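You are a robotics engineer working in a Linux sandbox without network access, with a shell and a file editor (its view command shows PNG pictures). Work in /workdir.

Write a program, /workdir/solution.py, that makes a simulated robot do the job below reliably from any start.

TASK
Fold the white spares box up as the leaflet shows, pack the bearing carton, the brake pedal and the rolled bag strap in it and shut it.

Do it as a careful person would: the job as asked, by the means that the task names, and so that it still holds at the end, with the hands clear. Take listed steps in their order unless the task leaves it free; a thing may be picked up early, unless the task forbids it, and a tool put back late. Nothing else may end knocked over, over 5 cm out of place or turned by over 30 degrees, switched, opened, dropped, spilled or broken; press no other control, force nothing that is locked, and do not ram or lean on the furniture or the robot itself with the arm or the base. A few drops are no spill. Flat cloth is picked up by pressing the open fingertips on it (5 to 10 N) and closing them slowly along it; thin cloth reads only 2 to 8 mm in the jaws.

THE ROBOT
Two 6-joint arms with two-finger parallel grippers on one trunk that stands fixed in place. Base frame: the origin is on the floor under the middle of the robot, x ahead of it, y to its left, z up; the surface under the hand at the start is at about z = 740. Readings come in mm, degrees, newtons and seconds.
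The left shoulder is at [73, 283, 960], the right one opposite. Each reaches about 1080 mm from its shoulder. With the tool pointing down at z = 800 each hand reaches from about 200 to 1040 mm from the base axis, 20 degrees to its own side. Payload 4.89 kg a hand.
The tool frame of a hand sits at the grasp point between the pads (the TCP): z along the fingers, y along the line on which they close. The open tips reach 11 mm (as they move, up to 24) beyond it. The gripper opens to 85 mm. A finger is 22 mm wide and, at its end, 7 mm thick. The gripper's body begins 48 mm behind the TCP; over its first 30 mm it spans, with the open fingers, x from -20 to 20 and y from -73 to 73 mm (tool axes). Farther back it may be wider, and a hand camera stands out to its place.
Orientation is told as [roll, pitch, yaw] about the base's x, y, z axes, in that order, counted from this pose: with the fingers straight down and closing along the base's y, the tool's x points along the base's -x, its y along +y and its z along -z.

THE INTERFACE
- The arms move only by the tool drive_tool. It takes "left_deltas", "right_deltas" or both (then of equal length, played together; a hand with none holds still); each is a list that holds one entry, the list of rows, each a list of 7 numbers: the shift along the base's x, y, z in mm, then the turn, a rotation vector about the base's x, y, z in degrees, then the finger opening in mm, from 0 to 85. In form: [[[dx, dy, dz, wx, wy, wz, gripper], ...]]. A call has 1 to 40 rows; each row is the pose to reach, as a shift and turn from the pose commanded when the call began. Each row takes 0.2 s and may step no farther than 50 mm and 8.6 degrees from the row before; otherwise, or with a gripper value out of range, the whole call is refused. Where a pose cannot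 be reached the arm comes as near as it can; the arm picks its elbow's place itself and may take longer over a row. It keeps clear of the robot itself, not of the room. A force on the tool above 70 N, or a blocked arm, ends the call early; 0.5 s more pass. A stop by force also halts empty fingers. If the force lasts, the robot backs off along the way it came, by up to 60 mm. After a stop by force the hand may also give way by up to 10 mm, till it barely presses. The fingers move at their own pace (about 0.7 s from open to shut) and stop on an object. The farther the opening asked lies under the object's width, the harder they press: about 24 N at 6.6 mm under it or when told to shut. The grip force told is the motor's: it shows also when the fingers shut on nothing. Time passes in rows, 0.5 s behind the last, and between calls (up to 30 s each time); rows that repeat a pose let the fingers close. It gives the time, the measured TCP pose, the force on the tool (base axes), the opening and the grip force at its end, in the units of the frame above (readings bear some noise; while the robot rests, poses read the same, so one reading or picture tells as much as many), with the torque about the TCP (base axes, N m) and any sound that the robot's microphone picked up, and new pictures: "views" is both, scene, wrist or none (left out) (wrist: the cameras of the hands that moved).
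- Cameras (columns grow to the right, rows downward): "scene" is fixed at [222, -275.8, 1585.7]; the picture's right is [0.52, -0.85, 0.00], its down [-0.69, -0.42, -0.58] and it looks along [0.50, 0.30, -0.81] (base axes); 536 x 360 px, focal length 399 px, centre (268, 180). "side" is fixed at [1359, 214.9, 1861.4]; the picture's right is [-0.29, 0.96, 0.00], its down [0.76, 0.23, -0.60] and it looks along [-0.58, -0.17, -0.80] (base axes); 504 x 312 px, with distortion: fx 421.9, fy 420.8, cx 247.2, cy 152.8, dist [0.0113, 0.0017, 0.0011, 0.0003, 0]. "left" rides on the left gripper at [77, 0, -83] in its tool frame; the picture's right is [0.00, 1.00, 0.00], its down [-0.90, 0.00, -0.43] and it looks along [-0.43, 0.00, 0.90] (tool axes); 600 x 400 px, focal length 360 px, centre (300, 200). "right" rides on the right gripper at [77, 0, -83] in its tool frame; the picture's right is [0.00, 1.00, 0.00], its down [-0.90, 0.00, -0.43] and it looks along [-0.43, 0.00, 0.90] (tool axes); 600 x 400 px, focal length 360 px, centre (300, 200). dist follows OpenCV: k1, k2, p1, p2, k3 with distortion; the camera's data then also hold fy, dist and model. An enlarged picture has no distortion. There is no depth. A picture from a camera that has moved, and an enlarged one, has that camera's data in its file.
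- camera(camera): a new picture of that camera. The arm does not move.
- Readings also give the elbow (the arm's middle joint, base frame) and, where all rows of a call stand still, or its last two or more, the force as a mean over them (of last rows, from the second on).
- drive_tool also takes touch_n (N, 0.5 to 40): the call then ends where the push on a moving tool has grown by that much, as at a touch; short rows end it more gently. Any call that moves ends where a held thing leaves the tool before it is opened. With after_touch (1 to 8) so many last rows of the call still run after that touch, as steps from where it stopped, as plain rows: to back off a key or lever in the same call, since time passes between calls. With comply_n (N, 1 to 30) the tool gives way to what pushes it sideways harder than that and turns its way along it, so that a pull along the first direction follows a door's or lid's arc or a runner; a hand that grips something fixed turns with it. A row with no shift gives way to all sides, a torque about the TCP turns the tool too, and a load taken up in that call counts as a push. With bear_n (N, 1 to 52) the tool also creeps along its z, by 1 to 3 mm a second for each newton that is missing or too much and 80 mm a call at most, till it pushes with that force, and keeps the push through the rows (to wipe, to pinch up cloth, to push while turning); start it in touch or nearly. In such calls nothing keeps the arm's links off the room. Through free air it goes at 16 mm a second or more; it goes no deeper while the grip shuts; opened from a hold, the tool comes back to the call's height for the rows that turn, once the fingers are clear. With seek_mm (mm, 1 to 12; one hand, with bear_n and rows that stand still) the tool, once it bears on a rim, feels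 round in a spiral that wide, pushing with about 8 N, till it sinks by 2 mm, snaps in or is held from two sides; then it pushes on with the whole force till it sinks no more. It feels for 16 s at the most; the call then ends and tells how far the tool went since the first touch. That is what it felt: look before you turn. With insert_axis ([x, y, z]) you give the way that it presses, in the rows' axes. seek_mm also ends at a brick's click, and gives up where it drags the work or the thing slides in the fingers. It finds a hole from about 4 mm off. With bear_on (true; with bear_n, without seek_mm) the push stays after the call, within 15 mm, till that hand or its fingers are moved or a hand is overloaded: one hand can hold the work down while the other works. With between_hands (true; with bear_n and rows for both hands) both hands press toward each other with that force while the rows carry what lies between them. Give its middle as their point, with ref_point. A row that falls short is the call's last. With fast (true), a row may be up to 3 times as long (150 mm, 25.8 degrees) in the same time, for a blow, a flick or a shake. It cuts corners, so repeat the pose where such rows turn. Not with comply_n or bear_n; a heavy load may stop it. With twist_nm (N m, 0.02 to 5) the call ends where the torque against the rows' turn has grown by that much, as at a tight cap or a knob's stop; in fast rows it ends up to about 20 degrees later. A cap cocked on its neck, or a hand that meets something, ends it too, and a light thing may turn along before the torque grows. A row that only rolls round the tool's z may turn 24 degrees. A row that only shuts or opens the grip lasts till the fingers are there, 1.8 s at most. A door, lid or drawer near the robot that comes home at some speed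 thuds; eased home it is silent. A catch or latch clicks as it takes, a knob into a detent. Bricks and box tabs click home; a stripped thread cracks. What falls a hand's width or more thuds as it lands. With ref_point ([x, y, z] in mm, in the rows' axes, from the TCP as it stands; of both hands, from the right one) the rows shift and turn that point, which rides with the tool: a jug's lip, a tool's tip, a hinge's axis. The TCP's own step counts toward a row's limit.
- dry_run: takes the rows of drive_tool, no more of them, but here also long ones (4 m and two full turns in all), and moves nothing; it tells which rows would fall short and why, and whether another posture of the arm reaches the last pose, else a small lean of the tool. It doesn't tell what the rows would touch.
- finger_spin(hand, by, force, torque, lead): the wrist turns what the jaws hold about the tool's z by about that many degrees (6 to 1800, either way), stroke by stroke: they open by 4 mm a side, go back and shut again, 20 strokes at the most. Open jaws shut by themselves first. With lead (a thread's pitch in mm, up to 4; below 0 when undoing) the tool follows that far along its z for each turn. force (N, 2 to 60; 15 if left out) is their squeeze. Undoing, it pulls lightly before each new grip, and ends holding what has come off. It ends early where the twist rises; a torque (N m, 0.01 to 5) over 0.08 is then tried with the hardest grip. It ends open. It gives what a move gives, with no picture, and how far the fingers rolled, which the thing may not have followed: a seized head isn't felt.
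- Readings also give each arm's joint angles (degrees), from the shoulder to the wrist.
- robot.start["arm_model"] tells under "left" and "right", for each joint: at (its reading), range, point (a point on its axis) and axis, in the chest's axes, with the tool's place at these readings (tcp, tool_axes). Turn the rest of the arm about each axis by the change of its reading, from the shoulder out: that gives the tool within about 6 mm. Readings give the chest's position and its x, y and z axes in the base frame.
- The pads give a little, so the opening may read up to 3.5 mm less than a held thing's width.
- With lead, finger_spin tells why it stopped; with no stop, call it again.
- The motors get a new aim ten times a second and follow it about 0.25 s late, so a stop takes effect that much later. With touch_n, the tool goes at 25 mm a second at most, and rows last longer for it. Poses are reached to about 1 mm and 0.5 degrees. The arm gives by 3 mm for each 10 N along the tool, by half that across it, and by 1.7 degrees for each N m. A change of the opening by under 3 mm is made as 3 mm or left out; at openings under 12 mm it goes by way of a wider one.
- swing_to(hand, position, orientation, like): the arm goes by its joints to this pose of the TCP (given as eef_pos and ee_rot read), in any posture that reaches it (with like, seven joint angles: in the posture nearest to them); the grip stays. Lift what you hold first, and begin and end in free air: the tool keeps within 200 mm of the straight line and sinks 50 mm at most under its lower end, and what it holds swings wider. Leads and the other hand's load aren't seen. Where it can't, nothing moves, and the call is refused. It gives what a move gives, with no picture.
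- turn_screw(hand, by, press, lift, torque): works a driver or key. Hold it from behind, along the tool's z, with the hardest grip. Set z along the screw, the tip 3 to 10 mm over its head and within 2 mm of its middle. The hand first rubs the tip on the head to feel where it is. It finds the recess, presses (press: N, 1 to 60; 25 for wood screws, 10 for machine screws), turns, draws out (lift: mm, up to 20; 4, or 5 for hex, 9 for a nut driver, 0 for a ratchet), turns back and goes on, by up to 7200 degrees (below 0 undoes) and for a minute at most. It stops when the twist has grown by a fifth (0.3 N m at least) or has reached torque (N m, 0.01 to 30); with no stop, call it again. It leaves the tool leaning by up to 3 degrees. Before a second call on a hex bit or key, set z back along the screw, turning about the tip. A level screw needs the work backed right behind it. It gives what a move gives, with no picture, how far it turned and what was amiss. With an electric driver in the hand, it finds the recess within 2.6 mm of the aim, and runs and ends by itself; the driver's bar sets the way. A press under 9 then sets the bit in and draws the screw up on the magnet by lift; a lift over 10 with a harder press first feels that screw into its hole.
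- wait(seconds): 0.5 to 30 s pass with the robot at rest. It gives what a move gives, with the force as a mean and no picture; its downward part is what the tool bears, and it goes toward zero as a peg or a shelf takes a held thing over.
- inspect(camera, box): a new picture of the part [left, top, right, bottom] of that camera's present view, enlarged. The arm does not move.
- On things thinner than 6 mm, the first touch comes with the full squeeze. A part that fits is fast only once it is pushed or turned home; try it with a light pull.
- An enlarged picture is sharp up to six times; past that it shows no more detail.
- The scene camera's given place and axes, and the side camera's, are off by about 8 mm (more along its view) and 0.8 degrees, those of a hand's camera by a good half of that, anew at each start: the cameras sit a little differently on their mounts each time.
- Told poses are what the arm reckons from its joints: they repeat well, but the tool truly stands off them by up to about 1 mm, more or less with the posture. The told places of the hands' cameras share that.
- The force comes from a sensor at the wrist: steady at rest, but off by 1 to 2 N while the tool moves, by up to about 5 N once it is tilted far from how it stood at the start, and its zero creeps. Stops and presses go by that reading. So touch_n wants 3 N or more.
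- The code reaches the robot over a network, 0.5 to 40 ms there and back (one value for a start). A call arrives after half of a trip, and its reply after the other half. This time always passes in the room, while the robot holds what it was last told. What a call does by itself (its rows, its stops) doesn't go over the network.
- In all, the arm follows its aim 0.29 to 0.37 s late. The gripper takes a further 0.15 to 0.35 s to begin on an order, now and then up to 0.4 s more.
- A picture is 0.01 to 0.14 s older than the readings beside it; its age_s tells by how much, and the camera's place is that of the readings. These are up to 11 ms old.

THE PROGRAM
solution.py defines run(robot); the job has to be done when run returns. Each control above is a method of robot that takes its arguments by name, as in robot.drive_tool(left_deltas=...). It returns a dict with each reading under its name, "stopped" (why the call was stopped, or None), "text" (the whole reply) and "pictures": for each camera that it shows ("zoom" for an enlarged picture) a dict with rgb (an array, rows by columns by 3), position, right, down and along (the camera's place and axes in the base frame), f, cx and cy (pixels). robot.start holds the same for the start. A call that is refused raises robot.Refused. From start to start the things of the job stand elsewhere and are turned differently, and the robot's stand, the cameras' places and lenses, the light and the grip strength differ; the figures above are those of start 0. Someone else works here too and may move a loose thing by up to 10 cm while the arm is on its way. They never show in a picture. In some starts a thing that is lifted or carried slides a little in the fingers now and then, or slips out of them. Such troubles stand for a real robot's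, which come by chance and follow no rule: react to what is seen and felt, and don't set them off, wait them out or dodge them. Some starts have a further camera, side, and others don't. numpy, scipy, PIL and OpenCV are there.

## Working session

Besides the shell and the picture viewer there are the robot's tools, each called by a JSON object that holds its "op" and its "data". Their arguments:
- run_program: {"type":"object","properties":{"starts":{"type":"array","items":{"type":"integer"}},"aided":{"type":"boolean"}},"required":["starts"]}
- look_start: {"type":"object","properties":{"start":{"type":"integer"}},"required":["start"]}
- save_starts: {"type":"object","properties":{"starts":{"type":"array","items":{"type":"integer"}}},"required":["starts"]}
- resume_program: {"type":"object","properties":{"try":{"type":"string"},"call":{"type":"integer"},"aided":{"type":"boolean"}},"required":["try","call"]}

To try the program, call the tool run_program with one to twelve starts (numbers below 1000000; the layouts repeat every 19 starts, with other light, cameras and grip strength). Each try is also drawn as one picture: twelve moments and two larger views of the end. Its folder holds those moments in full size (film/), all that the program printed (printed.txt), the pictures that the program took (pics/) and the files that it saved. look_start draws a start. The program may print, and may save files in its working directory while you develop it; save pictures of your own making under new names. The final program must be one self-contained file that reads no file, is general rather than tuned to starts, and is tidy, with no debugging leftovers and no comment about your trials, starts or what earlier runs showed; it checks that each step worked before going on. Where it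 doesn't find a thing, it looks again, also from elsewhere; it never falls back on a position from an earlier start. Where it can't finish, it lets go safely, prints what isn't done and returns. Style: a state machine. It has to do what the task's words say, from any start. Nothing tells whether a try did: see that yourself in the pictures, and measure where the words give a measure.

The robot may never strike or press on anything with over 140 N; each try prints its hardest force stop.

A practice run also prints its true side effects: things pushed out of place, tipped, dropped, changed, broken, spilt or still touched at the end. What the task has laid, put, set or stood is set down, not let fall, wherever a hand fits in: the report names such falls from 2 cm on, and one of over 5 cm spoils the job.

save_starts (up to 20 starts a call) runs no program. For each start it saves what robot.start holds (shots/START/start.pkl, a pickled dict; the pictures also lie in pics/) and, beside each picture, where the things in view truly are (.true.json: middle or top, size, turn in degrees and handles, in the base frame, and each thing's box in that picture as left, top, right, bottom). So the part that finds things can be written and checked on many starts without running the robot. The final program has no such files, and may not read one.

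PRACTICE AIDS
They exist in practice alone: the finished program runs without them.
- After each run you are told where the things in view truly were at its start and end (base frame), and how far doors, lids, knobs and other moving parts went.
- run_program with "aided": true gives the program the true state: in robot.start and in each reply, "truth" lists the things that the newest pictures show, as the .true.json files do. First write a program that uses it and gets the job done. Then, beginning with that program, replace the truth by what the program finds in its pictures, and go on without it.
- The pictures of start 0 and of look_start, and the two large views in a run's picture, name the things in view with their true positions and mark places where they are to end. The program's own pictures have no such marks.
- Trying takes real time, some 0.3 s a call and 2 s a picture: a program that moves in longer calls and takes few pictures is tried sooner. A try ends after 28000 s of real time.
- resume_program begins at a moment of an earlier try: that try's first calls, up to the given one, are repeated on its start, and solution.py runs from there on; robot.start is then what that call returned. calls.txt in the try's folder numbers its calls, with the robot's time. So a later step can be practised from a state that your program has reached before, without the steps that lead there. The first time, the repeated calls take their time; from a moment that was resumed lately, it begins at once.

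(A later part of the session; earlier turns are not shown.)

```bash
cd /workdir && cat src/p6* 
```

```text
# ---------------------------------------------------------------- paths, in the box's frame

HOVER = 135
HOLD_LEAN = 28


class Hinge:
    """A crease that lies on the table: a point under it, and the bearing and depth of the panel beyond."""

    def __init__(self, name, point, outward, depth):
        self.name, self.point, self.outward, self.depth = name, vec(*point, 0), outward, depth
        self.out = heading(outward)

    def at_edge(self, camera, radius, angle=0, lean=0):
        """The back of a pad against the panel's edge, which is that far out and raised by that angle."""
        edge = self.out * (6 + radius * cos(angle) + CARD / 2 * sin(angle))
        rise = CARD / 2 * (1 - cos(angle)) + radius * sin(angle) - 6 * sin(lean)
        return pose(self.point + edge + Z * rise, camera, self.outward, lean)

    def behind(self, camera, radius, angle):
        """The fingertips against the outer face of the panel at that angle."""
        face = self.out * sin(angle) - Z * cos(angle)
        point = self.point + radius * (self.out * cos(angle) + Z * sin(angle)) + (face + Z) * CARD / 2
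        q = pose(point, camera, self.outward, 30 * np.clip((170 - angle) / 70, 0, 1))
        return touching(q, -face if angle > 86 else -self.out)

    def under(self, camera, radius):
        """The leaning fingertips just above the table, that far from the crease."""
        return standing(touching(pose(self.point + self.out * radius, camera, self.outward, 30), -self.out), 2)


SIDES = {sign: Hinge(f"{side} side", (sign * SIDE_X, 0), 90 - 90 * sign, SIDE_HEIGHT) for sign, side in SIDE_NAME.items()}
WINGS = {sign: Hinge(f"{side} wing", (sign * WING_X, 186), 90 - 90 * sign, WING_DEPTH) for sign, side in SIDE_NAME.items()}
TOP_OF_FRONT = Hinge("wall top", (0, -LID_Y), -90, 50.3)
FLAP = Hinge("flap", (0, FLAP_Y), 90, FLAP_DEPTH)
FRONT_CREASE, BACK_CREASE = vec(0, -WALL_Y, CARD / 2), vec(0, WALL_Y, CARD / 2)
LID_CREASE = BACK_CREASE + WALL_HEIGHT * Z


def holding(x, y, toward, lean=HOLD_LEAN, z=CARD):
    """Shut fingers set on the card, leaning out of the other hand's way."""
    return standing(pose((x, y, 0), toward, toward, lean), z)


def behind_ear(sign, end, camera, angle, z=10):
    """The fingers behind the ear at that end of a standing side."""
    flat, folded = Y * end, -X * sign
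    around = 38 * (flat * cos(angle) + folded * sin(angle)) + 14.5 * (flat * sin(angle) - folded * cos(angle))
    return pose(vec(sign * SIDE_X, end * EAR_Y, z) + around, camera)


def spoke(angle):
    """The direction of a panel that is raised by that angle from pointing along y."""
    return vec(0, cos(angle), sin(angle))


def scooping(angle, radius, lean):
    """The lower of the open fingers under the front wall."""
    return by_pad(pose(FRONT_CREASE + radius * spoke(180 - angle), 360, -90, lean, 36), Y)


def pushing(angle, radius):
    """The upper of the open fingers behind the inner wall."""
    return by_pad(pose(FRONT_CREASE + radius * spoke(180 - angle), 360, -90, 50, 40), -Y)


def astride(near, far, least_lean=-90):
    """Open fingers with one pad on each of two points, to either side of a fold."""
    lean = max(least_lean, bearing((far - near)[1:]))
    return pose(near, 360, -90, lean, length(far - near))


def rolling(wall, top, inner, radius, height):
    """One pad backs the front wall at a height while the other turns the wall top and the inner wall."""
    up, way = 180 - wall, 180 - wall - top - inner
    near = FRONT_CREASE + height * spoke(up) + CARD / 2 * spoke(up + 90)
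    far = FRONT_CREASE + WALL_HEIGHT * spoke(up) + WALL_TOP * spoke(up - top) + radius * spoke(way)
    return by_pad(astride(near, far + CARD / 2 * spoke(way + 90)), Y)


def tucking(ajar, flap):
    """One pad on the lid, which stands ajar by that angle, and one on its flap."""
    lid = 180 - ajar
    corner = LID_CREASE + LID_DEPTH * spoke(lid)
    near = corner + 22 * spoke(lid + flap) + CARD / 2 * spoke(lid + flap - 90)
    return by_pad(astride(near, corner - 28 * spoke(lid) + CARD / 2 * spoke(lid - 90), 12), Y)


def on_lid(ajar):
    return by_pad(pose(LID_CREASE + 95 * spoke(180 - ajar) + CARD / 2 * Z, 360, -90, 25, 54), -Y)


def behind_lid(wall, lid, radius=105):
    """Shut fingers on the outside of the lid; both angles count from lying flat behind the box."""
    point = BACK_CREASE + WALL_HEIGHT * spoke(wall) + radius * spoke(lid) + CARD / 2 * spoke(lid - 90)
    return touching(pose(point, 90, 90, HOLD_LEAN), spoke(max(lid, 62) + 90))


def behind_box(y, z):
    return touching(pose((0, y, z), 90, 90, 20), -Y)


def on_tray(tilt, opening):
    """The grip on the left side, with the tray tipped about the back crease."""
    point = BACK_CREASE + turn(-X * tilt) @ (vec(-SIDE_X, 5, 22) - BACK_CREASE)
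    return pose(point, 90, 90, tilt - 45, opening)


def on_side(sign, camera, opening):
    return pose((sign * SIDE_X, 0, 14), camera, opening=opening)


# ---------------------------------------------------------------- plans

BEST_SITE = vec(570, 0, -55)
WORK_AREA = np.array([(side * x, y, 0) for side in (1, -1) for x, y in ((40, -230), (137, -122), (137, 215), (70, 285))])
LID_AREA = np.array([(side * x, y, 0) for side in (1, -1) for x, y in ((130, 170), (130, 205), (40, 280))])
RESTING = {hand: arm_balls(hand, REST[hand]) for hand in HANDS}
FARTHEST = {"left": [FLAP.under(180, 43), behind_lid(42, 42, 123)],
            "right": [WINGS[1].under(270, 43), SIDES[1].under(270, 51), holding(30, 186, 360)]}


def margin(table, hand, poses):
    """By how much the hand reaches these base-frame poses and keeps off the standing things and the resting arm."""
    if not all(wrist_allows(hand, q) for q in poses):
        return -np.inf
    balls = np.vstack([arm_balls(hand, q) for q in poses])
    return min(*(reach_left(hand, q) - 8 for q in poses), table.ball_room(balls), gap(balls, RESTING[OTHER[hand]]) - 8)


def local_camera(hand, place, angle):
    """A camera bearing in a place's frame, changed by whole turns to suit the wrist."""
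    return camera_bearing(hand, angle + place[2]) - place[2]


def choose_site(table):
    """A place for the folding: near the best one for the arms, well on the table and clear of other things."""
    def cost(place):
        room = table.edge_room(put(place, np.zeros(3)))
        margins = vec(*(margin(table, hand, [placed(place, q) for q in FARTHEST[hand]]) for hand in HANDS),
                      table.free_room(put(place, WORK_AREA)).min(), room - 100)
        return length(place[:2] - BEST_SITE[:2]) + 2 * max(0, 150 - room) + (np.maximum(0, 25 - margins) ** 2).sum()

    return min((BEST_SITE + shift for shift in grid(140, 10) if shift[0] >= -40), key=cost)


def plan_first_side(table, place, sign):
    """Margin, working hand, its camera bearing and the other hand's hold for folding a side where the blank lies."""
    hinge, plans = SIDES[sign], []
    for worker, camera in itertools.product(HANDS, (90, 270)):
        holder, camera = OTHER[worker], local_camera(worker, place, camera)
        start = hinge.at_edge(camera, hinge.depth + 7)
        work = [placed(place, q) for q in (at_height(start, HOVER), start, hinge.under(camera, hinge.depth + 6),
                                           *(hinge.behind(camera, 35, angle) for angle in (60, 100, 135, 165)))]
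        own = margin(table, worker, work)
        if own < 0:
            continue
        balls = np.vstack([arm_balls(worker, q) for q in (*np.linspace(REST[worker], work[0], 6), *work[1:])])
        for toward, y, lean in itertools.product(range(0, 360, 15), (0, -35, 35), (HOLD_LEAN, 20)):
            hold = holding(-40 * sign, y, local_camera(holder, place, toward), lean)
            poses = [placed(place, q) for q in (hold, at_height(hold, HOVER))]
            room = min(own, margin(table, holder, poses), 25)
            if room > 0:
                plans.append((min(room, gap(arm_balls(holder, poses[0]), balls) - 3) - abs(y) / 20, worker, camera, hold))
    return max(plans, key=lambda plan: plan[0], default=(-np.inf,))


def plan_slide(table, place, site, sign):
    """Margin, hand, camera bearing and the places on the way for sliding the blank to the site by a standing side."""
    share = np.linspace(0, 1, 21)[:, None]
    start, end = (vec(*put(p, BLANK_MIDDLE)[:2], p[2]) for p in (place, site))
    outline, plans = Box((0, 0, 0)).points("corners") - Z * TABLE_Z, []
    for detour in grid(60, 30):
        middles = start + share * (end - start) + 4 * share * (1 - share) * detour
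        places = [vec(*put(middle, -BLANK_MIDDLE)[:2], middle[2]) for middle in middles]
        room = np.array([min(table.free_room(put(p, outline)).min(), table.edge_room(put(p, BLANK_MIDDLE)) - 50) for p in places])
        room = (room - np.minimum(0, room[0] - 12) * (1 - share[:, 0]) ** 3).min()
        for hand, camera in itertools.product(HANDS, (90, 270)):
            camera = local_camera(hand, place, camera)
            grips = [placed(p, on_side(sign, camera, 44)) for p in places[::4]]
            reach = margin(table, hand, grips + [shifted(grips[0], Z * HOVER)])
            plans.append((min(room, reach, 25) - length(detour) / 20, hand, camera, places))
    return max(plans, key=lambda plan: plan[0])


def gripping(spare, place, floor, camera, lean, opening):
    """The open hand round a spare; it leans toward its camera to reach farther."""
    q = pose(put(place, Z * (floor + spare.height / 2)), camera, camera, lean)
    advance = (q[2] + foremost(q, -Z)[2] - TABLE_Z - floor - 3) / cos(lean)
    return shifted(drawn_back(q, -advance), opening=opening)


def clear_height(hand, q, points, load=0):
    """The lowest height of the fingertips at which the hand, and a load of that radius, clear the points."""
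    balls = np.vstack([arm_balls(hand, q)[:17], (*q[:3] + Z * (load - 3), load)])
    apart = length(balls[:, None, :2] - points[:, :2])
    reach = balls[:, 3:] + 3
    lift = np.sqrt(np.maximum(0, reach ** 2 - apart ** 2))
    lift[-1] = load
    return q[2] + np.where(apart < reach, points[:, 2] + lift - balls[:, 2:3], -np.inf).max()


def low_way(hand, start, end, obstacles, load, spacing, detour=(0, 0, 0)):
    """Poses from start to end, bowed by a detour and no higher than the obstacles ask for."""
    share = np.linspace(0, 1, int(max(length(end[:2] - start[:2]) / 20, abs(end[3] - start[3]) / 8)) + 2)[:, None]
    poses = start + share * (end - start) + 4 * share * (1 - share) * vec(*detour, 0, 0, 0, 0)
    heights = [max(TABLE_Z + 12, clear_height(hand, q, obstacles, load)) + spacing for q in poses]
    return [at_height(q, max(q[2], z)) for q, z in zip(poses, ndimage.maximum_filter1d(heights, 3))]


def grips(table, hand, spare, place, floor, obstacles, lean, twists, play):
    """Twist against the spare, width and pose of each grip for which the hand has room."""
    for twist in twists:
        width = spare.widths[twist % 180 == 90]
        q = gripping(spare, place, floor, camera_bearing(hand, place[2] + twist), lean, width + play)
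        if margin(table, hand, [q, shifted(q, Z * 90)]) > 0 and clear_height(hand, q, obstacles) <= q[2]:
            yield twist, width, q


def plan_carry(table, spare, place, floor, goals, goal_floor, obstacles, leans):
    """Hand, width and the grips at both ends for taking a spare to the first goal that can be reached, or None."""
    twists = range(0, 360, 30 if spare is STRAP else 90)
    picks = [(lean, hand, play, *grip) for lean, hand, play in itertools.product(leans, HANDS, (22, 10))
             for grip in grips(table, hand, spare, place, floor, obstacles, lean, twists, play)]
    for goal in goals if picks else ():
        plans = []
        for lean, hand in sorted({pick[:2] for pick in picks}):
            puts = list(grips(table, hand, spare, goal, goal_floor, obstacles, lean, range(0, 360, 90), 12))
            for (_, _, play, twist, width, start), (end_twist, end_width, end) in itertools.product(
                    [pick for pick in picks if pick[:2] == (lean, hand)], puts):
                effort = (20 * lean - 10 * play + abs(end[3] - start[3]) + abs(start[3] - 180) / 2
                          + 100 * (end_twist % 180 > 0 and goal_floor > 0) + 100 * (twist % 180 > 0 and spare is PEDAL))
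                if width == end_width and margin(table, hand, [shifted((start + end) / 2, Z * 30)]) > 0:
                    plans.append((effort, hand, width, start, end))
        if plans:
            return min(plans, key=lambda plan: plan[0])[1:]
    return None


def handy(site, points):
    """Whether spares at these points have a low way into the box, past its raised lid."""
    local = seen_from(site, points)
    near = [length(points[..., :2] - (60, 420 * side)) < 850 for side in (1, -1)]
    return (local[..., 1] < 0.4 * np.abs(local[..., 0])) & (near[0] | near[1])
```

```bash
cd /workdir && cat src/p7* 
```

```text
# ---------------------------------------------------------------- seeing and handling

OVERVIEWS = [{"left": viewing(vec(x, y + 70, TABLE_Z), 520, 90), "right": viewing(vec(x, y - 70, TABLE_Z), 520, 270)}
             for x, y in ((680, 50), (560, 0), (740, 100))]
FOUND = 0.55


class Worker:
    """What the robot knows of the scene, and the small acts that the steps are made of."""

    def __init__(self, robot):
        self.arms = Arms(robot)
        self.mounts = {hand: np.zeros(6) for hand in HANDS}
        self.levels = dict.fromkeys(HANDS, 0.0)
        self.whites, self.spares = {}, {}
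        self.work_area = WORK_AREA
        self.box = self.table = self.site = self.loaded = None

    # ---- moving

    def here(self, hand):
        """The pose that a hand is told to have, in the box's frame."""
        return shifted(unplaced(self.box.place, self.arms.aims[hand]), -Z * self.levels[hand])

    def force(self, hand):
        return self.arms.force(hand) @ turn(Z * self.box.place[2])

    def move(self, hand, path, *pace, **options):
        """Drives a hand along poses in the box's frame."""
        path = [placed(self.box.place, shifted(q, Z * self.levels[hand])) for q in path]
        return self.arms.go({hand: path}, *pace, **options)

    def rise(self, hand, height=80):
        q = self.here(hand)
        if q[2] < height:
            self.move(hand, [at_height(q, height)])

    def travel(self, hand, goal):
        """Takes a hand over the box and past the standing things to a base-frame pose."""
        start, end = (at_height(q, max(q[2], TABLE_Z + 78)) for q in (self.arms.aims[hand], goal))
        ways = [low_way(hand, start, end, self.box.points("face"), 70, 30, detour)
                for detour in ((0, 0, 0), (-80, 0, 40), (-160, 0, 100))]
        way = max(ways, key=lambda poses: min(1, margin(self.table, hand, poses[1:-1] or poses)))
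        self.arms.go({hand: way[:1] + way[1:-1:2] + [way[-1], goal]}, 44, 8.3)

    def rest(self, *hands):
        for hand in sorted(hands, key=lambda hand: -self.arms.aims[hand][2]):
            if not np.allclose(self.arms.aims[hand], REST[hand]):
                self.travel(hand, REST[hand])

    def let_go(self):
        """Sets down what is held, opens the fingers and lifts both hands."""
        for hand in HANDS:
            self.arms.aims[hand][:6] = self.arms.pose(hand)[:6]
        for hand in sorted(HANDS, key=lambda hand: -self.arms.aims[hand][2]):
            if self.loaded == hand:
                self.arms.go({hand: [at_height(self.arms.aims[hand], TABLE_Z)]}, 4, touch=4)
            q, opening = self.arms.aims[hand], self.arms.opening(hand)
            if q[6] < opening - 1.5:
                q = shifted(q, opening=max(36, opening + 12))
                self.arms.go({hand: [q]}, settle=2)
            if q[2] < TABLE_Z + 200:
                self.arms.go({hand: [drawn_back(q, 30), shifted(drawn_back(q, 30), Z * 50)]}, 15)
        self.loaded = None

    # ---- seeing

    def look(self, hand):
        return View(self.arms.picture(hand), hand, self.mounts[hand], self.arms.balls())

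    def overview(self, number):
        self.arms.go({hand: [q] for hand, q in OVERVIEWS[number].items()}, 44, 8)
        return [self.look(hand) for hand in HANDS]

    def locate(self, hand, creases=()):
        """Looks from where the hand is, and corrects the box's place and the folds of the creases named.

        The creases map to the range of angles in which each is looked for.
        """
        view, creases = self.look(hand), dict(creases)
        bent = [name for name, angle in self.box.folds.items() if angle]
        box = fit_box([view], self.box, bent)
        for crease, (low, high) in creases.items():
            box = best_fold(view, box, crease, np.arange(low, high + 1, 3))
        if creases:
            box = fit_box([view], box, list({*bent, *creases}), reaches=(4, 3, 2))
        if support(view, box) < FOUND:
            raise Trouble("the box is not as expected")
        self.box = box.but({name: 0 for name, angle in box.folds.items() if abs(angle) < 8})

    def approach(self, hand, q, creases=(), height=HOVER):
        """Brings a hand above a pose in the box's frame, and looks before it goes down."""
        self.travel(hand, placed(self.box.place, at_height(q, height)))
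        self.locate(hand, creases)

    def find_box(self):
        """Looks for the box again from high up, round its last place."""
        for number in range(len(OVERVIEWS)):
            fits = []
            for view in self.overview(number):
                box = search_box(view, self.box, 140, self.box.place[2] + np.arange(-48, 49, 4))
                box = fit_box([view], box)
                fits.append((evidence(view, box)[1].sum(), support(view, box), *box.place))
            if max(fits)[1] > FOUND:
                self.box = self.box.but(place=max(fits)[2:])
                return
        raise Trouble("the box was not found")

    def floor(self, place):
        """The height of what a spare at that place stands on."""
        point = seen_from(self.box.place, put(place, Z))
        return CARD * any(panel.covers(point) for name, panel in PANELS.items() if abs(self.box.folds[name]) < 10)

    def sight(self, spare, views, radius=np.inf):
        """Takes the spare's place from the views, within a radius of its last one; says whether it showed."""
        last = self.spares.get(spare, vec(650, 0, 0))
        sightings = [(score, *place) for view in views
                     for score, place in spare_sightings(view, spare, self.whites[view.hand], self.floor(last))
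                     if score > 0.48 and length(place[:2] - last[:2]) < min(radius, 600)]
        if sightings:
            _, x, y, yaw = max(sightings)
            self.spares[spare] = vec(x, y, last[2] + (0 if spare is STRAP else wrap(yaw - last[2], 180)))
        return bool(sightings)

    def find_spares(self, spares):
        """Looks for spares from high up and, if need be, from elsewhere."""
        for number in range(len(OVERVIEWS)):
            if spares:
                views = self.overview(number)
                spares = [spare for spare in spares if not self.sight(spare, views)]
        if spares:
            raise Trouble(f"the {spares[0].name} was not found")

    # ---- folding

    def hold(self, hand, q, press=18):
        """Presses the card down, without a sideways pull that would make it creep."""
        self.approach(hand, q, height=max(HOVER - 25, q[2] + 60))
        self.move(hand, [shifted(q, Z * 60)])
        free = self.force(hand)
        if not self.move(hand, [shifted(q, -Z * 10)], 5, touch=5) or abs(self.here(hand)[2] - q[2]) > 5:
            raise Trouble("the card is not under the hand that should hold it")
        self.move(hand, [shifted(q, Z * (self.here(hand)[2] - q[2] - press) - vec(*q[4:6], 0) / 10)], 4, settle=1)
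        self.move(hand, [shifted(self.here(hand), (self.force(hand) - free) * (1, 1, 0) / 2.6)], settle=1)

    def lift_edge(self, hand, hinge, camera, top=85, lean=0):
        """Raises a flat panel by its edge: the fingertip pushes toward the crease and follows the arc."""
        start = hinge.at_edge(camera, hinge.depth + 7)
        self.move(hand, [at_height(start, 40), at_height(start, 6)], settle=1)
        free = self.force(hand)
        self.move(hand, [at_height(start, -2)], 3, settle=1)
        borne = (self.force(hand) - free)[2]
        if borne > 15:
            raise Trouble(f"something lies beside the {hinge.name}")
        if borne > 1.5:
            self.levels[hand] += borne / 3.3 - 2
        radius = hinge.depth - 5
        for _ in range(5):
            self.move(hand, [at_height(hinge.at_edge(camera, radius), -1)], 3)
            push = (self.force(hand) - free) @ hinge.out
            if push > 12:
                break
            radius -= min(3, (14.5 - push) / 2.3)
        else:
            raise Trouble(f"the edge of the {hinge.name} was not felt")
        arc = [hinge.at_edge(camera, radius, angle, lean * angle / top) for angle in range(5, top + 1, 5)]
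        self.move(hand, arc)
        pull = self.force(hand) - free
        self.move(hand, [hinge.at_edge(camera, radius + 12, top, lean)], 4)
        return max(pull @ hinge.out, pull @ (hinge.out * cos(top) + Z * sin(top))) > 1.2

    def bend(self, hand, hinge, camera, top, radius, seconds):
        """Pushes a raised panel over from behind, and keeps it there while the crease sets."""
        start = hinge.under(camera, hinge.depth + 6)
        self.move(hand, [shifted(start, Z * 45), start], 15, 8)
        arc = [hinge.behind(camera, radius, angle) for angle in np.linspace(35, top, 12)]
        self.move(hand, [hinge.under(camera, 0.85 * radius)] + arc, 8, settle=1)
        if seconds:
            self.arms.wait(seconds)
        self.move(hand, [hinge.behind(camera, radius, angle) for angle in np.linspace(top, 75, 7)], 10)

    def fold(self, hand, hinge, camera, top, radius, seconds, least, riders=()):
        """Folds a panel until it springs back to no less than the least angle. The other hand holds the box.

        Riders are the panels on it that may get bent on the way.
        """
        above = hinge.at_edge(camera, hinge.depth + 7)
        for extra in (0, 4, 8, 12):
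            self.approach(hand, above, {hinge.name: (0, 115)})
            if self.box.folds[hinge.name] >= least:
                return
            if self.box.folds[hinge.name] > 25 or self.lift_edge(hand, hinge, camera):
                self.bend(hand, hinge, camera, top + extra, radius, seconds)
                self.box = self.box.but({hinge.name: 0.56 * top, **dict.fromkeys(riders, -38)})
        raise Trouble(f"the {hinge.name} does not stay folded")

    def pinch(self, hand, q):
        """Goes down astride a wall and takes hold of it."""
        self.move(hand, [shifted(q, Z * 35), q], 20)
        self.move(hand, [shifted(q, opening=0)], settle=2)
        if not 1 < self.arms.opening(hand) < 6:
            raise Trouble("the side wall is not in the fingers")

    # ---- carrying

    def obstacles(self, spare):
        """Points of the box's raised parts and of the other spares."""
        points = np.vstack([self.box.points("face")] + [put(place, other.solid * (share, share, 1))
                           for other, place in self.spares.items() if other is not spare for share in (1, 0.5)])
        return points[points[:, 2] > TABLE_Z + 8]

    def carry(self, spare, goals, goal_floor, leans):
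        """Takes a spare to the first of the goals that a hand can reach; says whether there was one."""
        for _ in range(3):
            place = self.spares[spare]
            plan = plan_carry(self.table, spare, place, self.floor(place), goals, goal_floor, self.obstacles(spare), leans)
            if plan is None:
                return False
            hand, width, start, end = plan
            self.rest(OTHER[hand])
            self.travel(hand, shifted(start, Z * 90))
            if not self.sight(spare, [self.look(hand)], 130):
                self.rest(hand)
                self.find_spares([spare])
            elif length(self.spares[spare][:2] - place[:2]) < 12 and abs(self.spares[spare][2] - place[2]) < 15:
                self.take(hand, spare, width, placed(self.spares[spare], unplaced(place, start)), end)
                return True
        raise Trouble(f"the {spare.name} does not stay in its place")

    def take(self, hand, spare, width, start, end):
        """Picks a spare up, carries it low, sets it down and looks at it."""
        self.arms.go({hand: [shifted(start, Z * 70)]})
        if self.arms.go({hand: [start]}, touch=8):
            raise Trouble(f"the fingers met something beside the {spare.name}")
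        self.arms.go({hand: [shifted(start, opening=0)]}, settle=1)
        if abs(self.arms.opening(hand) - width) > 6:
            raise Trouble(f"the {spare.name} is not in the fingers")
        self.loaded = hand
        path = low_way(hand, shifted(start, opening=0), shifted(end, opening=0), self.obstacles(spare), 36, 8)
        self.arms.go({hand: path}, 22, settle=1, carrying=True)
        self.arms.go({hand: [shifted(end, -Z * 4, 0)]}, 3, touch=4, carrying=True)
        if self.arms.aims[hand][2] > end[2] + 13:
            self.arms.go({hand: path[::-1]}, 22, carrying=True)
            raise Trouble(f"the {spare.name} met something on its way down")
        q = shifted(self.arms.aims[hand], opening=end[6])
        self.arms.go({hand: [q]}, settle=2)
        self.loaded = None
        self.arms.go({hand: [shifted(q, Z * 60), shifted(q, Z * 90, width + 22)]})
        self.spares[spare] = vec(*end[:2], self.spares[spare][2] + end[3] - start[3])
        if not self.sight(spare, [self.look(hand)], 60):
            raise Trouble(f"the {spare.name} is not where it was set down")

    def park(self, spare, zone=False):
        """Sets a spare down outside a zone and the work area, if possible within easy reach for packing."""
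        zone = zone | footprint(put(self.site, self.work_area), 60) | footprint(self.box.points("corners"), 44)
        free = ~zone & (self.table.to_edge > 45) & (self.table.to_things > 55)
        for other, place in self.spares.items():
            free &= (other is spare) | (length(MAP_POINTS[..., :2] - place[:2]) > 80)
        spots = MAP_POINTS[::3, ::3][free[::3, ::3]]
        cost = (length(spots[:, :2] - self.spares[spare][:2]) + 600 * ~handy(self.site, spots)
                + 5 * np.maximum(0, 75 - self.table.edge_room(spots)) + 3 * np.maximum(0, 90 - self.table.free_room(spots)))
        goals = [vec(*spot[:2], 215) for spot in spots[np.argsort(cost)]]
        if not self.carry(spare, goals, 0, (0, 15, 28, 38)):
            raise Trouble(f"there is no way to move the {spare.name}")
```

```bash
cd /workdir && cat src/p8* 
```

```text
# ---------------------------------------------------------------- the job

EARS = {sign: {f"{side} back ear": 1, f"{side} front ear": -1} for sign, side in SIDE_NAME.items()}
INSIDE = vec(78, 48)
SIDE_STANDS, EAR_STANDS, WING_STANDS = 86, 62, 89


def in_zone(zone, place):
    return map_value(np.float32(zone), put(place, np.zeros(3))) > 0.5


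class Job(Worker):
    """The steps of the job. Each checks its own result and returns the name of the next."""

    def survey(self):
        """Finds the blank, the spares and the free table, and trues up the hand cameras on the blank."""
        views = [view for number in range(len(OVERVIEWS)) for view in self.overview(number)]
        for view in views:
            self.box = search_box(view, Box((680, 50, 0)), 280, np.arange(-235, 125, 4))
            self.box = fit_box([view], self.box, reaches=(16, 10, 6, 4, 3))
            if evidence(view, self.box, 3)[1].sum() > 280:
                break
        else:
            raise Trouble("the flat box was not found")
        self.whites = {hand: card_colour([view for view in views if view.hand == hand], self.box) for hand in HANDS}
        self.find_spares([spare for spare in SPARES if not self.sight(spare, views)])
        self.table = Table(views, self.box, self.spares)
        for hand in HANDS:
            self.rest(OTHER[hand])
            views += self.calibrate(hand, [view for view in views if view.hand == hand])
        self.rest(*HANDS)
        for spare in SPARES:
            self.sight(spare, views, 30)
        self.table = Table(views, self.box, self.spares)
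        self.site = choose_site(self.table)
        return "first_side"

    def calibrate(self, hand, earlier):
        """Fits a camera's mount to views of the blank from all round, and returns the new views."""
        views, middle = [], put(self.box.place, BLANK_MIDDLE)
        for camera, height in ((90, 300), (150, 380), (210, 260), (270, 300))[::1 if hand == "left" else -1]:
            poses = (viewing(middle, height + extra, camera + swing, tilt)
                     for extra, swing, tilt in itertools.product((0, 80, 160), (0, 25, -25), (22, 32, 12)))
            for q in itertools.islice((q for q in poses if margin(self.table, hand, [q]) > 10), 1):
                self.travel(hand, q)
                views.append(self.look(hand))
        self.box = fit_box(earlier + views, self.box, mounts=[self.mounts[hand]], reaches=(16, 10, 6, 4, 3, 2))
        if len(views) < 2 or min(support(view, self.box) for view in views) < FOUND:
            raise Trouble(f"the {hand} camera's views of the blank do not agree")
        self.whites[hand] = card_colour(views, self.box)
        return views

    def clear(self, zone):
        """Parks the spares that lie in a zone."""
        for spare in SPARES:
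            if in_zone(zone, self.spares[spare]):
                self.park(spare, zone)
        self.rest(*HANDS)

    def swept(self, places):
        """The part of the table that the blank covers at these places."""
        outline = Box((0, 0, 0)).points("corners") - Z * TABLE_Z
        return np.any([footprint(put(place, outline), 50) for place in places], 0)

    def first_side(self):
        """Folds one side where the blank lies, so that there is a wall to slide it by."""
        options = []
        for sign in [sign for sign in SIDES if self.box.folds[SIDES[sign].name] > 25] or SIDES:
            fold, slide = plan_first_side(self.table, self.box.place, sign), plan_slide(self.table, self.box.place, self.site, sign)
            options.append((min(fold[0], slide[0]), sign, fold, slide))
        room, sign, fold, slide = max(options, key=lambda option: option[0])
        if room < 0:
            return "drag"
        _, worker, camera, hold = fold
        self.clear(self.swept(slide[3]) | footprint(put(self.box.place, WORK_AREA), 60))
        self.hold(OTHER[worker], hold)
        self.fold(worker, SIDES[sign], camera, 165, 35, 30, SIDE_STANDS, EARS[sign])
        self.rest(*HANDS)
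        return "slide"

    def drag(self):
        """Draws a blank that lies too awkwardly for any fold toward the site, under one fingertip."""
        shift = put(self.site, BLANK_MIDDLE) - put(self.box.place, BLANK_MIDDLE)
        shift *= min(1, 80 / max(1, length(shift)))
        self.clear(self.swept([self.box.place, self.box.place + shift]))
        holds = [(hand, holding(0, 50, local_camera(hand, self.box.place, toward - self.box.place[2]), lean))
                 for hand in HANDS for toward in (150, 210) for lean in (0, HOLD_LEAN)]
        hand, q = max(holds, key=lambda hold: min(30, margin(self.table, hold[0], [placed(self.box.place, hold[1])])))
        self.hold(hand, q, press=4)
        self.arms.go({hand: [shifted(self.arms.aims[hand], shift)]}, 8)
        self.box = self.box.but(place=self.box.place + shift)
        self.rest(hand)
        self.find_box()
        self.rest(*HANDS)
        return "first_side"

    def slide(self):
        """Slides the blank by its standing side to where both arms reach it well."""
        sign = max(SIDES, key=lambda sign: self.box.folds[SIDES[sign].name])
        room, hand, camera, places = plan_slide(self.table, self.box.place, self.site, sign)
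        if room < -8:
            raise Trouble("there is no room to slide the blank")
        self.clear(self.swept(places))
        grip = on_side(sign, camera, 44)
        self.approach(hand, grip)
        self.pinch(hand, grip)
        error = self.box.place - places[0]
        places = [place + error * share for place, share in zip(places, np.linspace(1, 0, len(places)))]
        self.arms.go({hand: [placed(place, shifted(grip, opening=0)) for place in places]}, 15, 4)
        self.box = self.box.but(place=self.site)
        self.move(hand, [grip], settle=2)
        self.approach(hand, grip, height=220)
        if np.any(np.abs(self.box.place - self.site) > (15, 15, 6)):
            raise Trouble("the blank did not follow the hand")
        self.clear(footprint(put(self.site, WORK_AREA), 50))
        return "second_side"

    def hold_for_side(self, sign):
        """Holds the base for work on a side, and returns the hand that is free for it."""
        worker = SIDE_NAME[sign]
        self.rest(worker)
        self.hold(OTHER[worker], holding(-25 * sign, 0, 270 - 90 * sign))
        return worker

    def second_side(self):
        sign = min(SIDES, key=lambda sign: self.box.folds[SIDES[sign].name])
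        self.fold(self.hold_for_side(sign), SIDES[sign], 270, 165, 35, 30, SIDE_STANDS, EARS[sign])
        self.rest(*HANDS)
        return "ears"

    def ears(self):
        for sign in SIDES:
            hand, camera = self.hold_for_side(sign), 270 + 90 * sign
            above = pose((sign * SIDE_X, 0, 0), camera)
            for extra in (0, 8, 16):
                self.approach(hand, above, dict.fromkeys(EARS[sign], (-55, 100)), 170)
                ears = {name: end for name, end in EARS[sign].items() if self.box.folds[name] < EAR_STANDS}
                if not ears:
                    break
                for name, end in ears.items():
                    self.turn_ear(hand, sign, end, camera, self.box.folds[name] - 14, 155 + extra)
                    self.box = self.box.but({name: 79})
            else:
                raise Trouble("an ear does not stay folded")
        self.rest(*HANDS)
        return "front"

    def turn_ear(self, hand, sign, end, camera, start, top):
        q = behind_ear(sign, end, camera, start)
        self.move(hand, [at_height(q, 80), q], 40)
        self.move(hand, [behind_ear(sign, end, camera, angle) for angle in np.linspace(start, top, 19)], settle=1)
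        back = [behind_ear(sign, end, camera, angle) for angle in np.linspace(top, 65, 7)]
        self.move(hand, back + [at_height(back[-1], 80)], 20)

    def front(self):
        """Raises the front wall and rolls the wall top and the inner wall over the ears."""
        above = pose((0, -150, 0), 360)
        self.approach("right", above, {"front wall": (0, 95), "wall top": (0, 70)}, 170)
        if self.box.folds["front wall"] < 15 and self.box.folds["wall top"] < 12:
            self.move("right", [pose((0, -230, 170), 360)])
            self.hold("left", holding(0, -77, 90))
            self.approach("right", TOP_OF_FRONT.at_edge(360, TOP_OF_FRONT.depth + 7))
            if not self.lift_edge("right", TOP_OF_FRONT, 360, 65, 20):
                raise Trouble("the edge of the inner wall slid off the fingertip")
            self.box = self.box.but({"wall top": 19})
            self.move("right", [pose((0, -185, 90), 360), pose((0, -230, 170), 360)])
        self.hold("left", holding(0, 35, 90), press=14)
        self.approach("right", above, height=170)
        self.move("right", [pose((0, -185, 90), 360, -90, 45, 36)])
        if self.box.folds["front wall"] < 15:
            self.raise_front()
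        self.roll_front()
        self.rest("left")
        self.move("right", [pose((0, -62, 80), 360), pose((0, -62, 54), 360)])
        self.move("right", [pose((0, -62, 38), 360)], 2, settle=2)
        self.box = self.box.but({name: 90 for name in ("front wall", "wall top", "inner wall", *EARS[1], *EARS[-1])
                                 if "back" not in name} | {hinge.name: 90 for hinge in SIDES.values()})
        self.approach("right", pose((0, -110, 0), 360), {"front wall": (40, 95)}, 200)
        if self.box.folds["front wall"] < 82:
            raise Trouble("the tabs did not stay in their slots")
        self.box = self.box.but({"front wall": 90})
        return "gather"

    def raise_front(self):
        start = scooping(0, 110, 45)
        self.move("right", [standing(start, 20), standing(start, 1), standing(scooping(0, 86, 45), 1)], 8)
        self.move("right", [scooping(angle, 83 - angle / 8, 45 - 0.3 * max(0, angle - 30)) for angle in range(10, 111, 10)], 6)
        self.arms.wait(5)
        self.move("right", [scooping(80, 73, 30), scooping(60, 76, 35), scooping(45, 85, 40), scooping(45, 125, 45)], 12)
        self.box = self.box.but({"front wall": 45, "wall top": 33})

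    def roll_front(self):
        self.move("right", [pushing(35, 125), pushing(40, 95), pushing(50, 78)], 12)
        self.move("right", [pushing(angle, 78) for angle in range(60, 91, 10)], 6)
        self.move("right", [rolling(80, 45, 3, 32, 44), rolling(78, 70, 3, 28, 30), rolling(76, 90, 3, 24, 25)], 3)
        self.move("right", [rolling(76, 105, 3, 22, 22)], 3)
        self.arms.wait(15)
        self.move("right", [rolling(89, 95, 5, 22, 21), rolling(89, 92, 20, 24, 20)], 3)
        self.move("right", [rolling(89, 92, 45, 27, 20), rolling(90, 90, 70, 31, 16)], 2, 3)
        self.box = self.box.but({"front wall": 51, "wall top": 54, "inner wall": 32})
        self.move("right", [pose((0, -EAR_Y, 12), 360)], 2, 3, settle=4)
        for height in (22, 26, 30, 34):
            if self.arms.opening("right") > 12:
                self.move("right", [pose((0, -EAR_Y, height), 360)], 2, settle=2)
        if not 6 < self.arms.opening("right") <= 12:
            raise Trouble("the inner wall did not swing in")
        self.move("right", [pose((0, -EAR_Y, 18), 360)], 2, settle=1)
        self.move("right", [pose((0, -EAR_Y, 18), 360, opening=36)], settle=2)
        self.rise("right")

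    def gather(self):
        """Brings the spares that lie behind the lid or far off beside the tray, while the lid is still flat."""
        self.work_area = LID_AREA
        for spare in SPARES + SPARES:
            if not handy(self.site, put(self.spares[spare], np.zeros(3))):
                self.park(spare)
        self.rest("left")
        return "back_wall"

    def back_wall(self):
        """Creases the back wall by tipping the tray up while the lid is held flat."""
        self.hold("right", holding(30, 186, 360))
        self.box.lying = "back wall"
        for top in (93, 100, 100):
            tilt = self.look_at_tray()
            if tilt > 34:
                return "wings_and_flap"
            self.pinch("left", on_tray(tilt, 36))
            self.move("left", [on_tray(angle, 0) for angle in np.linspace(tilt, top, 24)])
            self.arms.wait(15)
            self.move("left", [on_tray(angle, 0) for angle in np.linspace(top, 47, 12)])
            self.box = self.box.but({"back wall": 45})
            self.move("left", [on_tray(47, 36)], settle=2)
        raise Trouble("the back wall does not stay folded")

    def look_at_tray(self):
        """Brings the left hand above the left side and returns how far the tray is tipped."""
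        above = pose(on_tray(self.box.folds["back wall"], 0)[:3], 90, opening=36)
        self.approach("left", above, {"back wall": (0, 70)}, 170)
        return self.box.folds["back wall"]

    def wings_and_flap(self):
        """With the box lying on its lid: the wings are bent to stand, the flap only so far that it will spring."""
        if self.here("right")[2] > 20:
            self.hold("right", holding(30, 186, 360))
        self.fold("left", WINGS[-1], 270, 168, 29, 25, WING_STANDS)
        self.fold("left", FLAP, 180, 104, 27, 0, 42)
        self.rest(*HANDS)
        self.hold("left", holding(-30, 186, 180))
        self.fold("right", WINGS[1], 270, 168, 29, 25, WING_STANDS)
        self.rest("right")
        return "stand_up"

    def stand_up(self):
        """Tips the tray back onto its base, which raises the lid."""
        if self.box.lying != "base":
            tilt = self.look_at_tray()
            self.pinch("left", on_tray(tilt, 36))
            self.move("left", [on_tray(angle, 0) for angle in np.linspace(tilt, 0, 13)])
            self.box.lying = "base"
            self.move("left", [on_tray(0, 36)], settle=2)
        self.rest("left")
        self.look_inside()
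        return "pack"

    def look_inside(self):
        self.approach("right", pose((0, -10, 0), 270, opening=85), {"back wall": (25, 70)}, 230)

    def packed(self, spare):
        corners = seen_from(self.box.place, put(self.spares[spare], spare.solid))
        return np.all(np.abs(corners[:, :2] - (0, 2)) < INSIDE + 1)

    def pack(self):
        for _ in range(3 * len(SPARES)):
            waiting = [spare for spare in SPARES if not self.packed(spare)]
            if not waiting:
                break
            spare = min(waiting, key=lambda spare: self.floor(self.spares[spare]) == 0)
            slots = [spare.slot] + [spare.slot * (0, 1, 1) + X * x for x in (0, -50, 50, -25, 25)]
            goals = [vec(*put(self.box.place, slot * (1, 1, 0))[:2], self.box.place[2] + slot[2]) for slot in slots]
            if not self.carry(spare, [goal for goal in goals if self.fits(spare, goal)], CARD, (0, 15)):
                self.park(spare)
        self.rest("left")
        self.look_inside()
        view = self.look("right")
        for spare in SPARES:
            if not (self.sight(spare, [view], 30) and self.packed(spare)):
                raise Trouble(f"the {spare.name} is not in the box")
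        return "shut"

    def fits(self, spare, goal):
        """Whether a spare at the goal keeps clear of the others."""
        own = seen_from(self.box.place, put(goal, spare.solid))
        others = [seen_from(self.box.place, put(place, other.solid))
                  for other, place in self.spares.items() if other is not spare]
        return all(max(*(own.min(0) - other.max(0)), *(other.min(0) - own.max(0))) > 4 for other in others)

    def shut(self):
        """The left hand brings the lid over; the right one folds the flap in behind the front wall and presses."""
        self.approach("right", pose((0, -40, 0), 360), {"back wall": (25, 95), "lid": (0, 60)}, 200)
        wall, lid = self.box.folds["back wall"], self.box.folds["back wall"] + self.box.folds["lid"]
        self.hold("right", holding(0, -62, 270, 35, WALL_HEIGHT + CARD), press=8)
        start = behind_lid(wall, lid, 123)
        self.travel("left", placed(self.box.place, shifted(start, -25 * spoke(lid + 90))))
        self.move("left", [behind_lid(*angles) for angles in np.linspace((wall - 2, lid - 2), (90, max(lid, 90)), 11)], 10)
        over = [behind_lid(90, angle, 105 - 0.6 * (angle - 90)) for angle in np.linspace(max(lid, 90), 150, 13)]
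        self.move("left", over[:-2], 10)
        self.box = self.box.but({"back wall": 52, "lid": 28})
        self.move("right", [shifted(self.here("right"), Z * 12), pose((0, -130, 70), 270, -90, 35), pose((0, -130, 130), 360, -90, 15, 48)])
        self.move("left", over[-2:], 10)
        self.move("right", [shifted(tucking(27, 55), Z * 30), tucking(27, 55)], 12)
        self.move("left", [shifted(self.here("left"), (0, 10, 15)), behind_box(85, 70), behind_box(85, 36), behind_box(67.5, 36)], 10)
        free = self.force("right")
        for q in [tucking(*angles) for angles in ((26, 70), (25, 90), (23, 108), (16, 106), (11.5, 103))] + [on_lid(11.5), on_lid(6), on_lid(1)]:
            self.move("right", [q], 3, 3, settle=1)
            if length(self.force("right") - free) > 16:
                raise Trouble("the lid does not go down freely")
        self.arms.wait(10)
        self.rise("right", 100)
        self.move("left", [behind_box(85, 36)])
        self.rest("left")
        return "check_shut"

    def check_shut(self):
        self.arms.wait(10)
        self.box = self.box.but(dict.fromkeys(("back wall", "lid", "flap", *(wing.name for wing in WINGS.values())), 90))
        self.approach("right", pose((0, -110, 0), 360), {"lid": (30, 96)}, 220)
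        self.rest(*HANDS)
        if self.box.folds["back wall"] + self.box.folds["lid"] < 174:
            raise Trouble("the lid does not stay shut")
        return "done"

    def recover(self):
        """After trouble: lets go, and finds the box and the spares anew."""
        self.let_go()
        if self.site is not None:
            self.rest(*HANDS)
            self.find_box()
            views = self.overview(0)
            for spare in SPARES:
                self.sight(spare, views)
            self.rest(*HANDS)


STILL_TO_DO = {
    "survey": "finding the box and the spares",
    "first_side": "folding the sides",
    "drag": "folding the sides",
    "slide": "folding the second side",
    "second_side": "folding the second side",
    "ears": "folding the ears",
    "front": "folding the front wall",
    "gather": "folding the back wall",
    "back_wall": "folding the back wall",
    "wings_and_flap": "folding the lid's wings and flap",
    "stand_up": "standing the box on its base",
    "pack": "packing the spares",
    "shut": "shutting the lid",
    "check_shut": "shutting the lid",
}
MOST_ATTEMPTS = 5


def run(robot):
    job, state = Job(robot), "survey"
    attempts, troubled = dict.fromkeys(STILL_TO_DO, 0), False
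    while state != "done" and attempts[state] < MOST_ATTEMPTS:
        attempts[state] += 1
        try:
            if troubled:
                job.recover()
            state, troubled = getattr(job, state)(), False
        except (Trouble, robot.Refused) as trouble:
            print(f"Trouble while {STILL_TO_DO[state]}: {trouble}.")
            troubled = True
    if state == "done":
        print("The box is folded, packed and shut.")
        return
    try:
        job.let_go()
    except (Trouble, robot.Refused) as trouble:
        print(f"Trouble while letting go: {trouble}.")
    print(f"Not done: {STILL_TO_DO[state]} and all that follows.")
```

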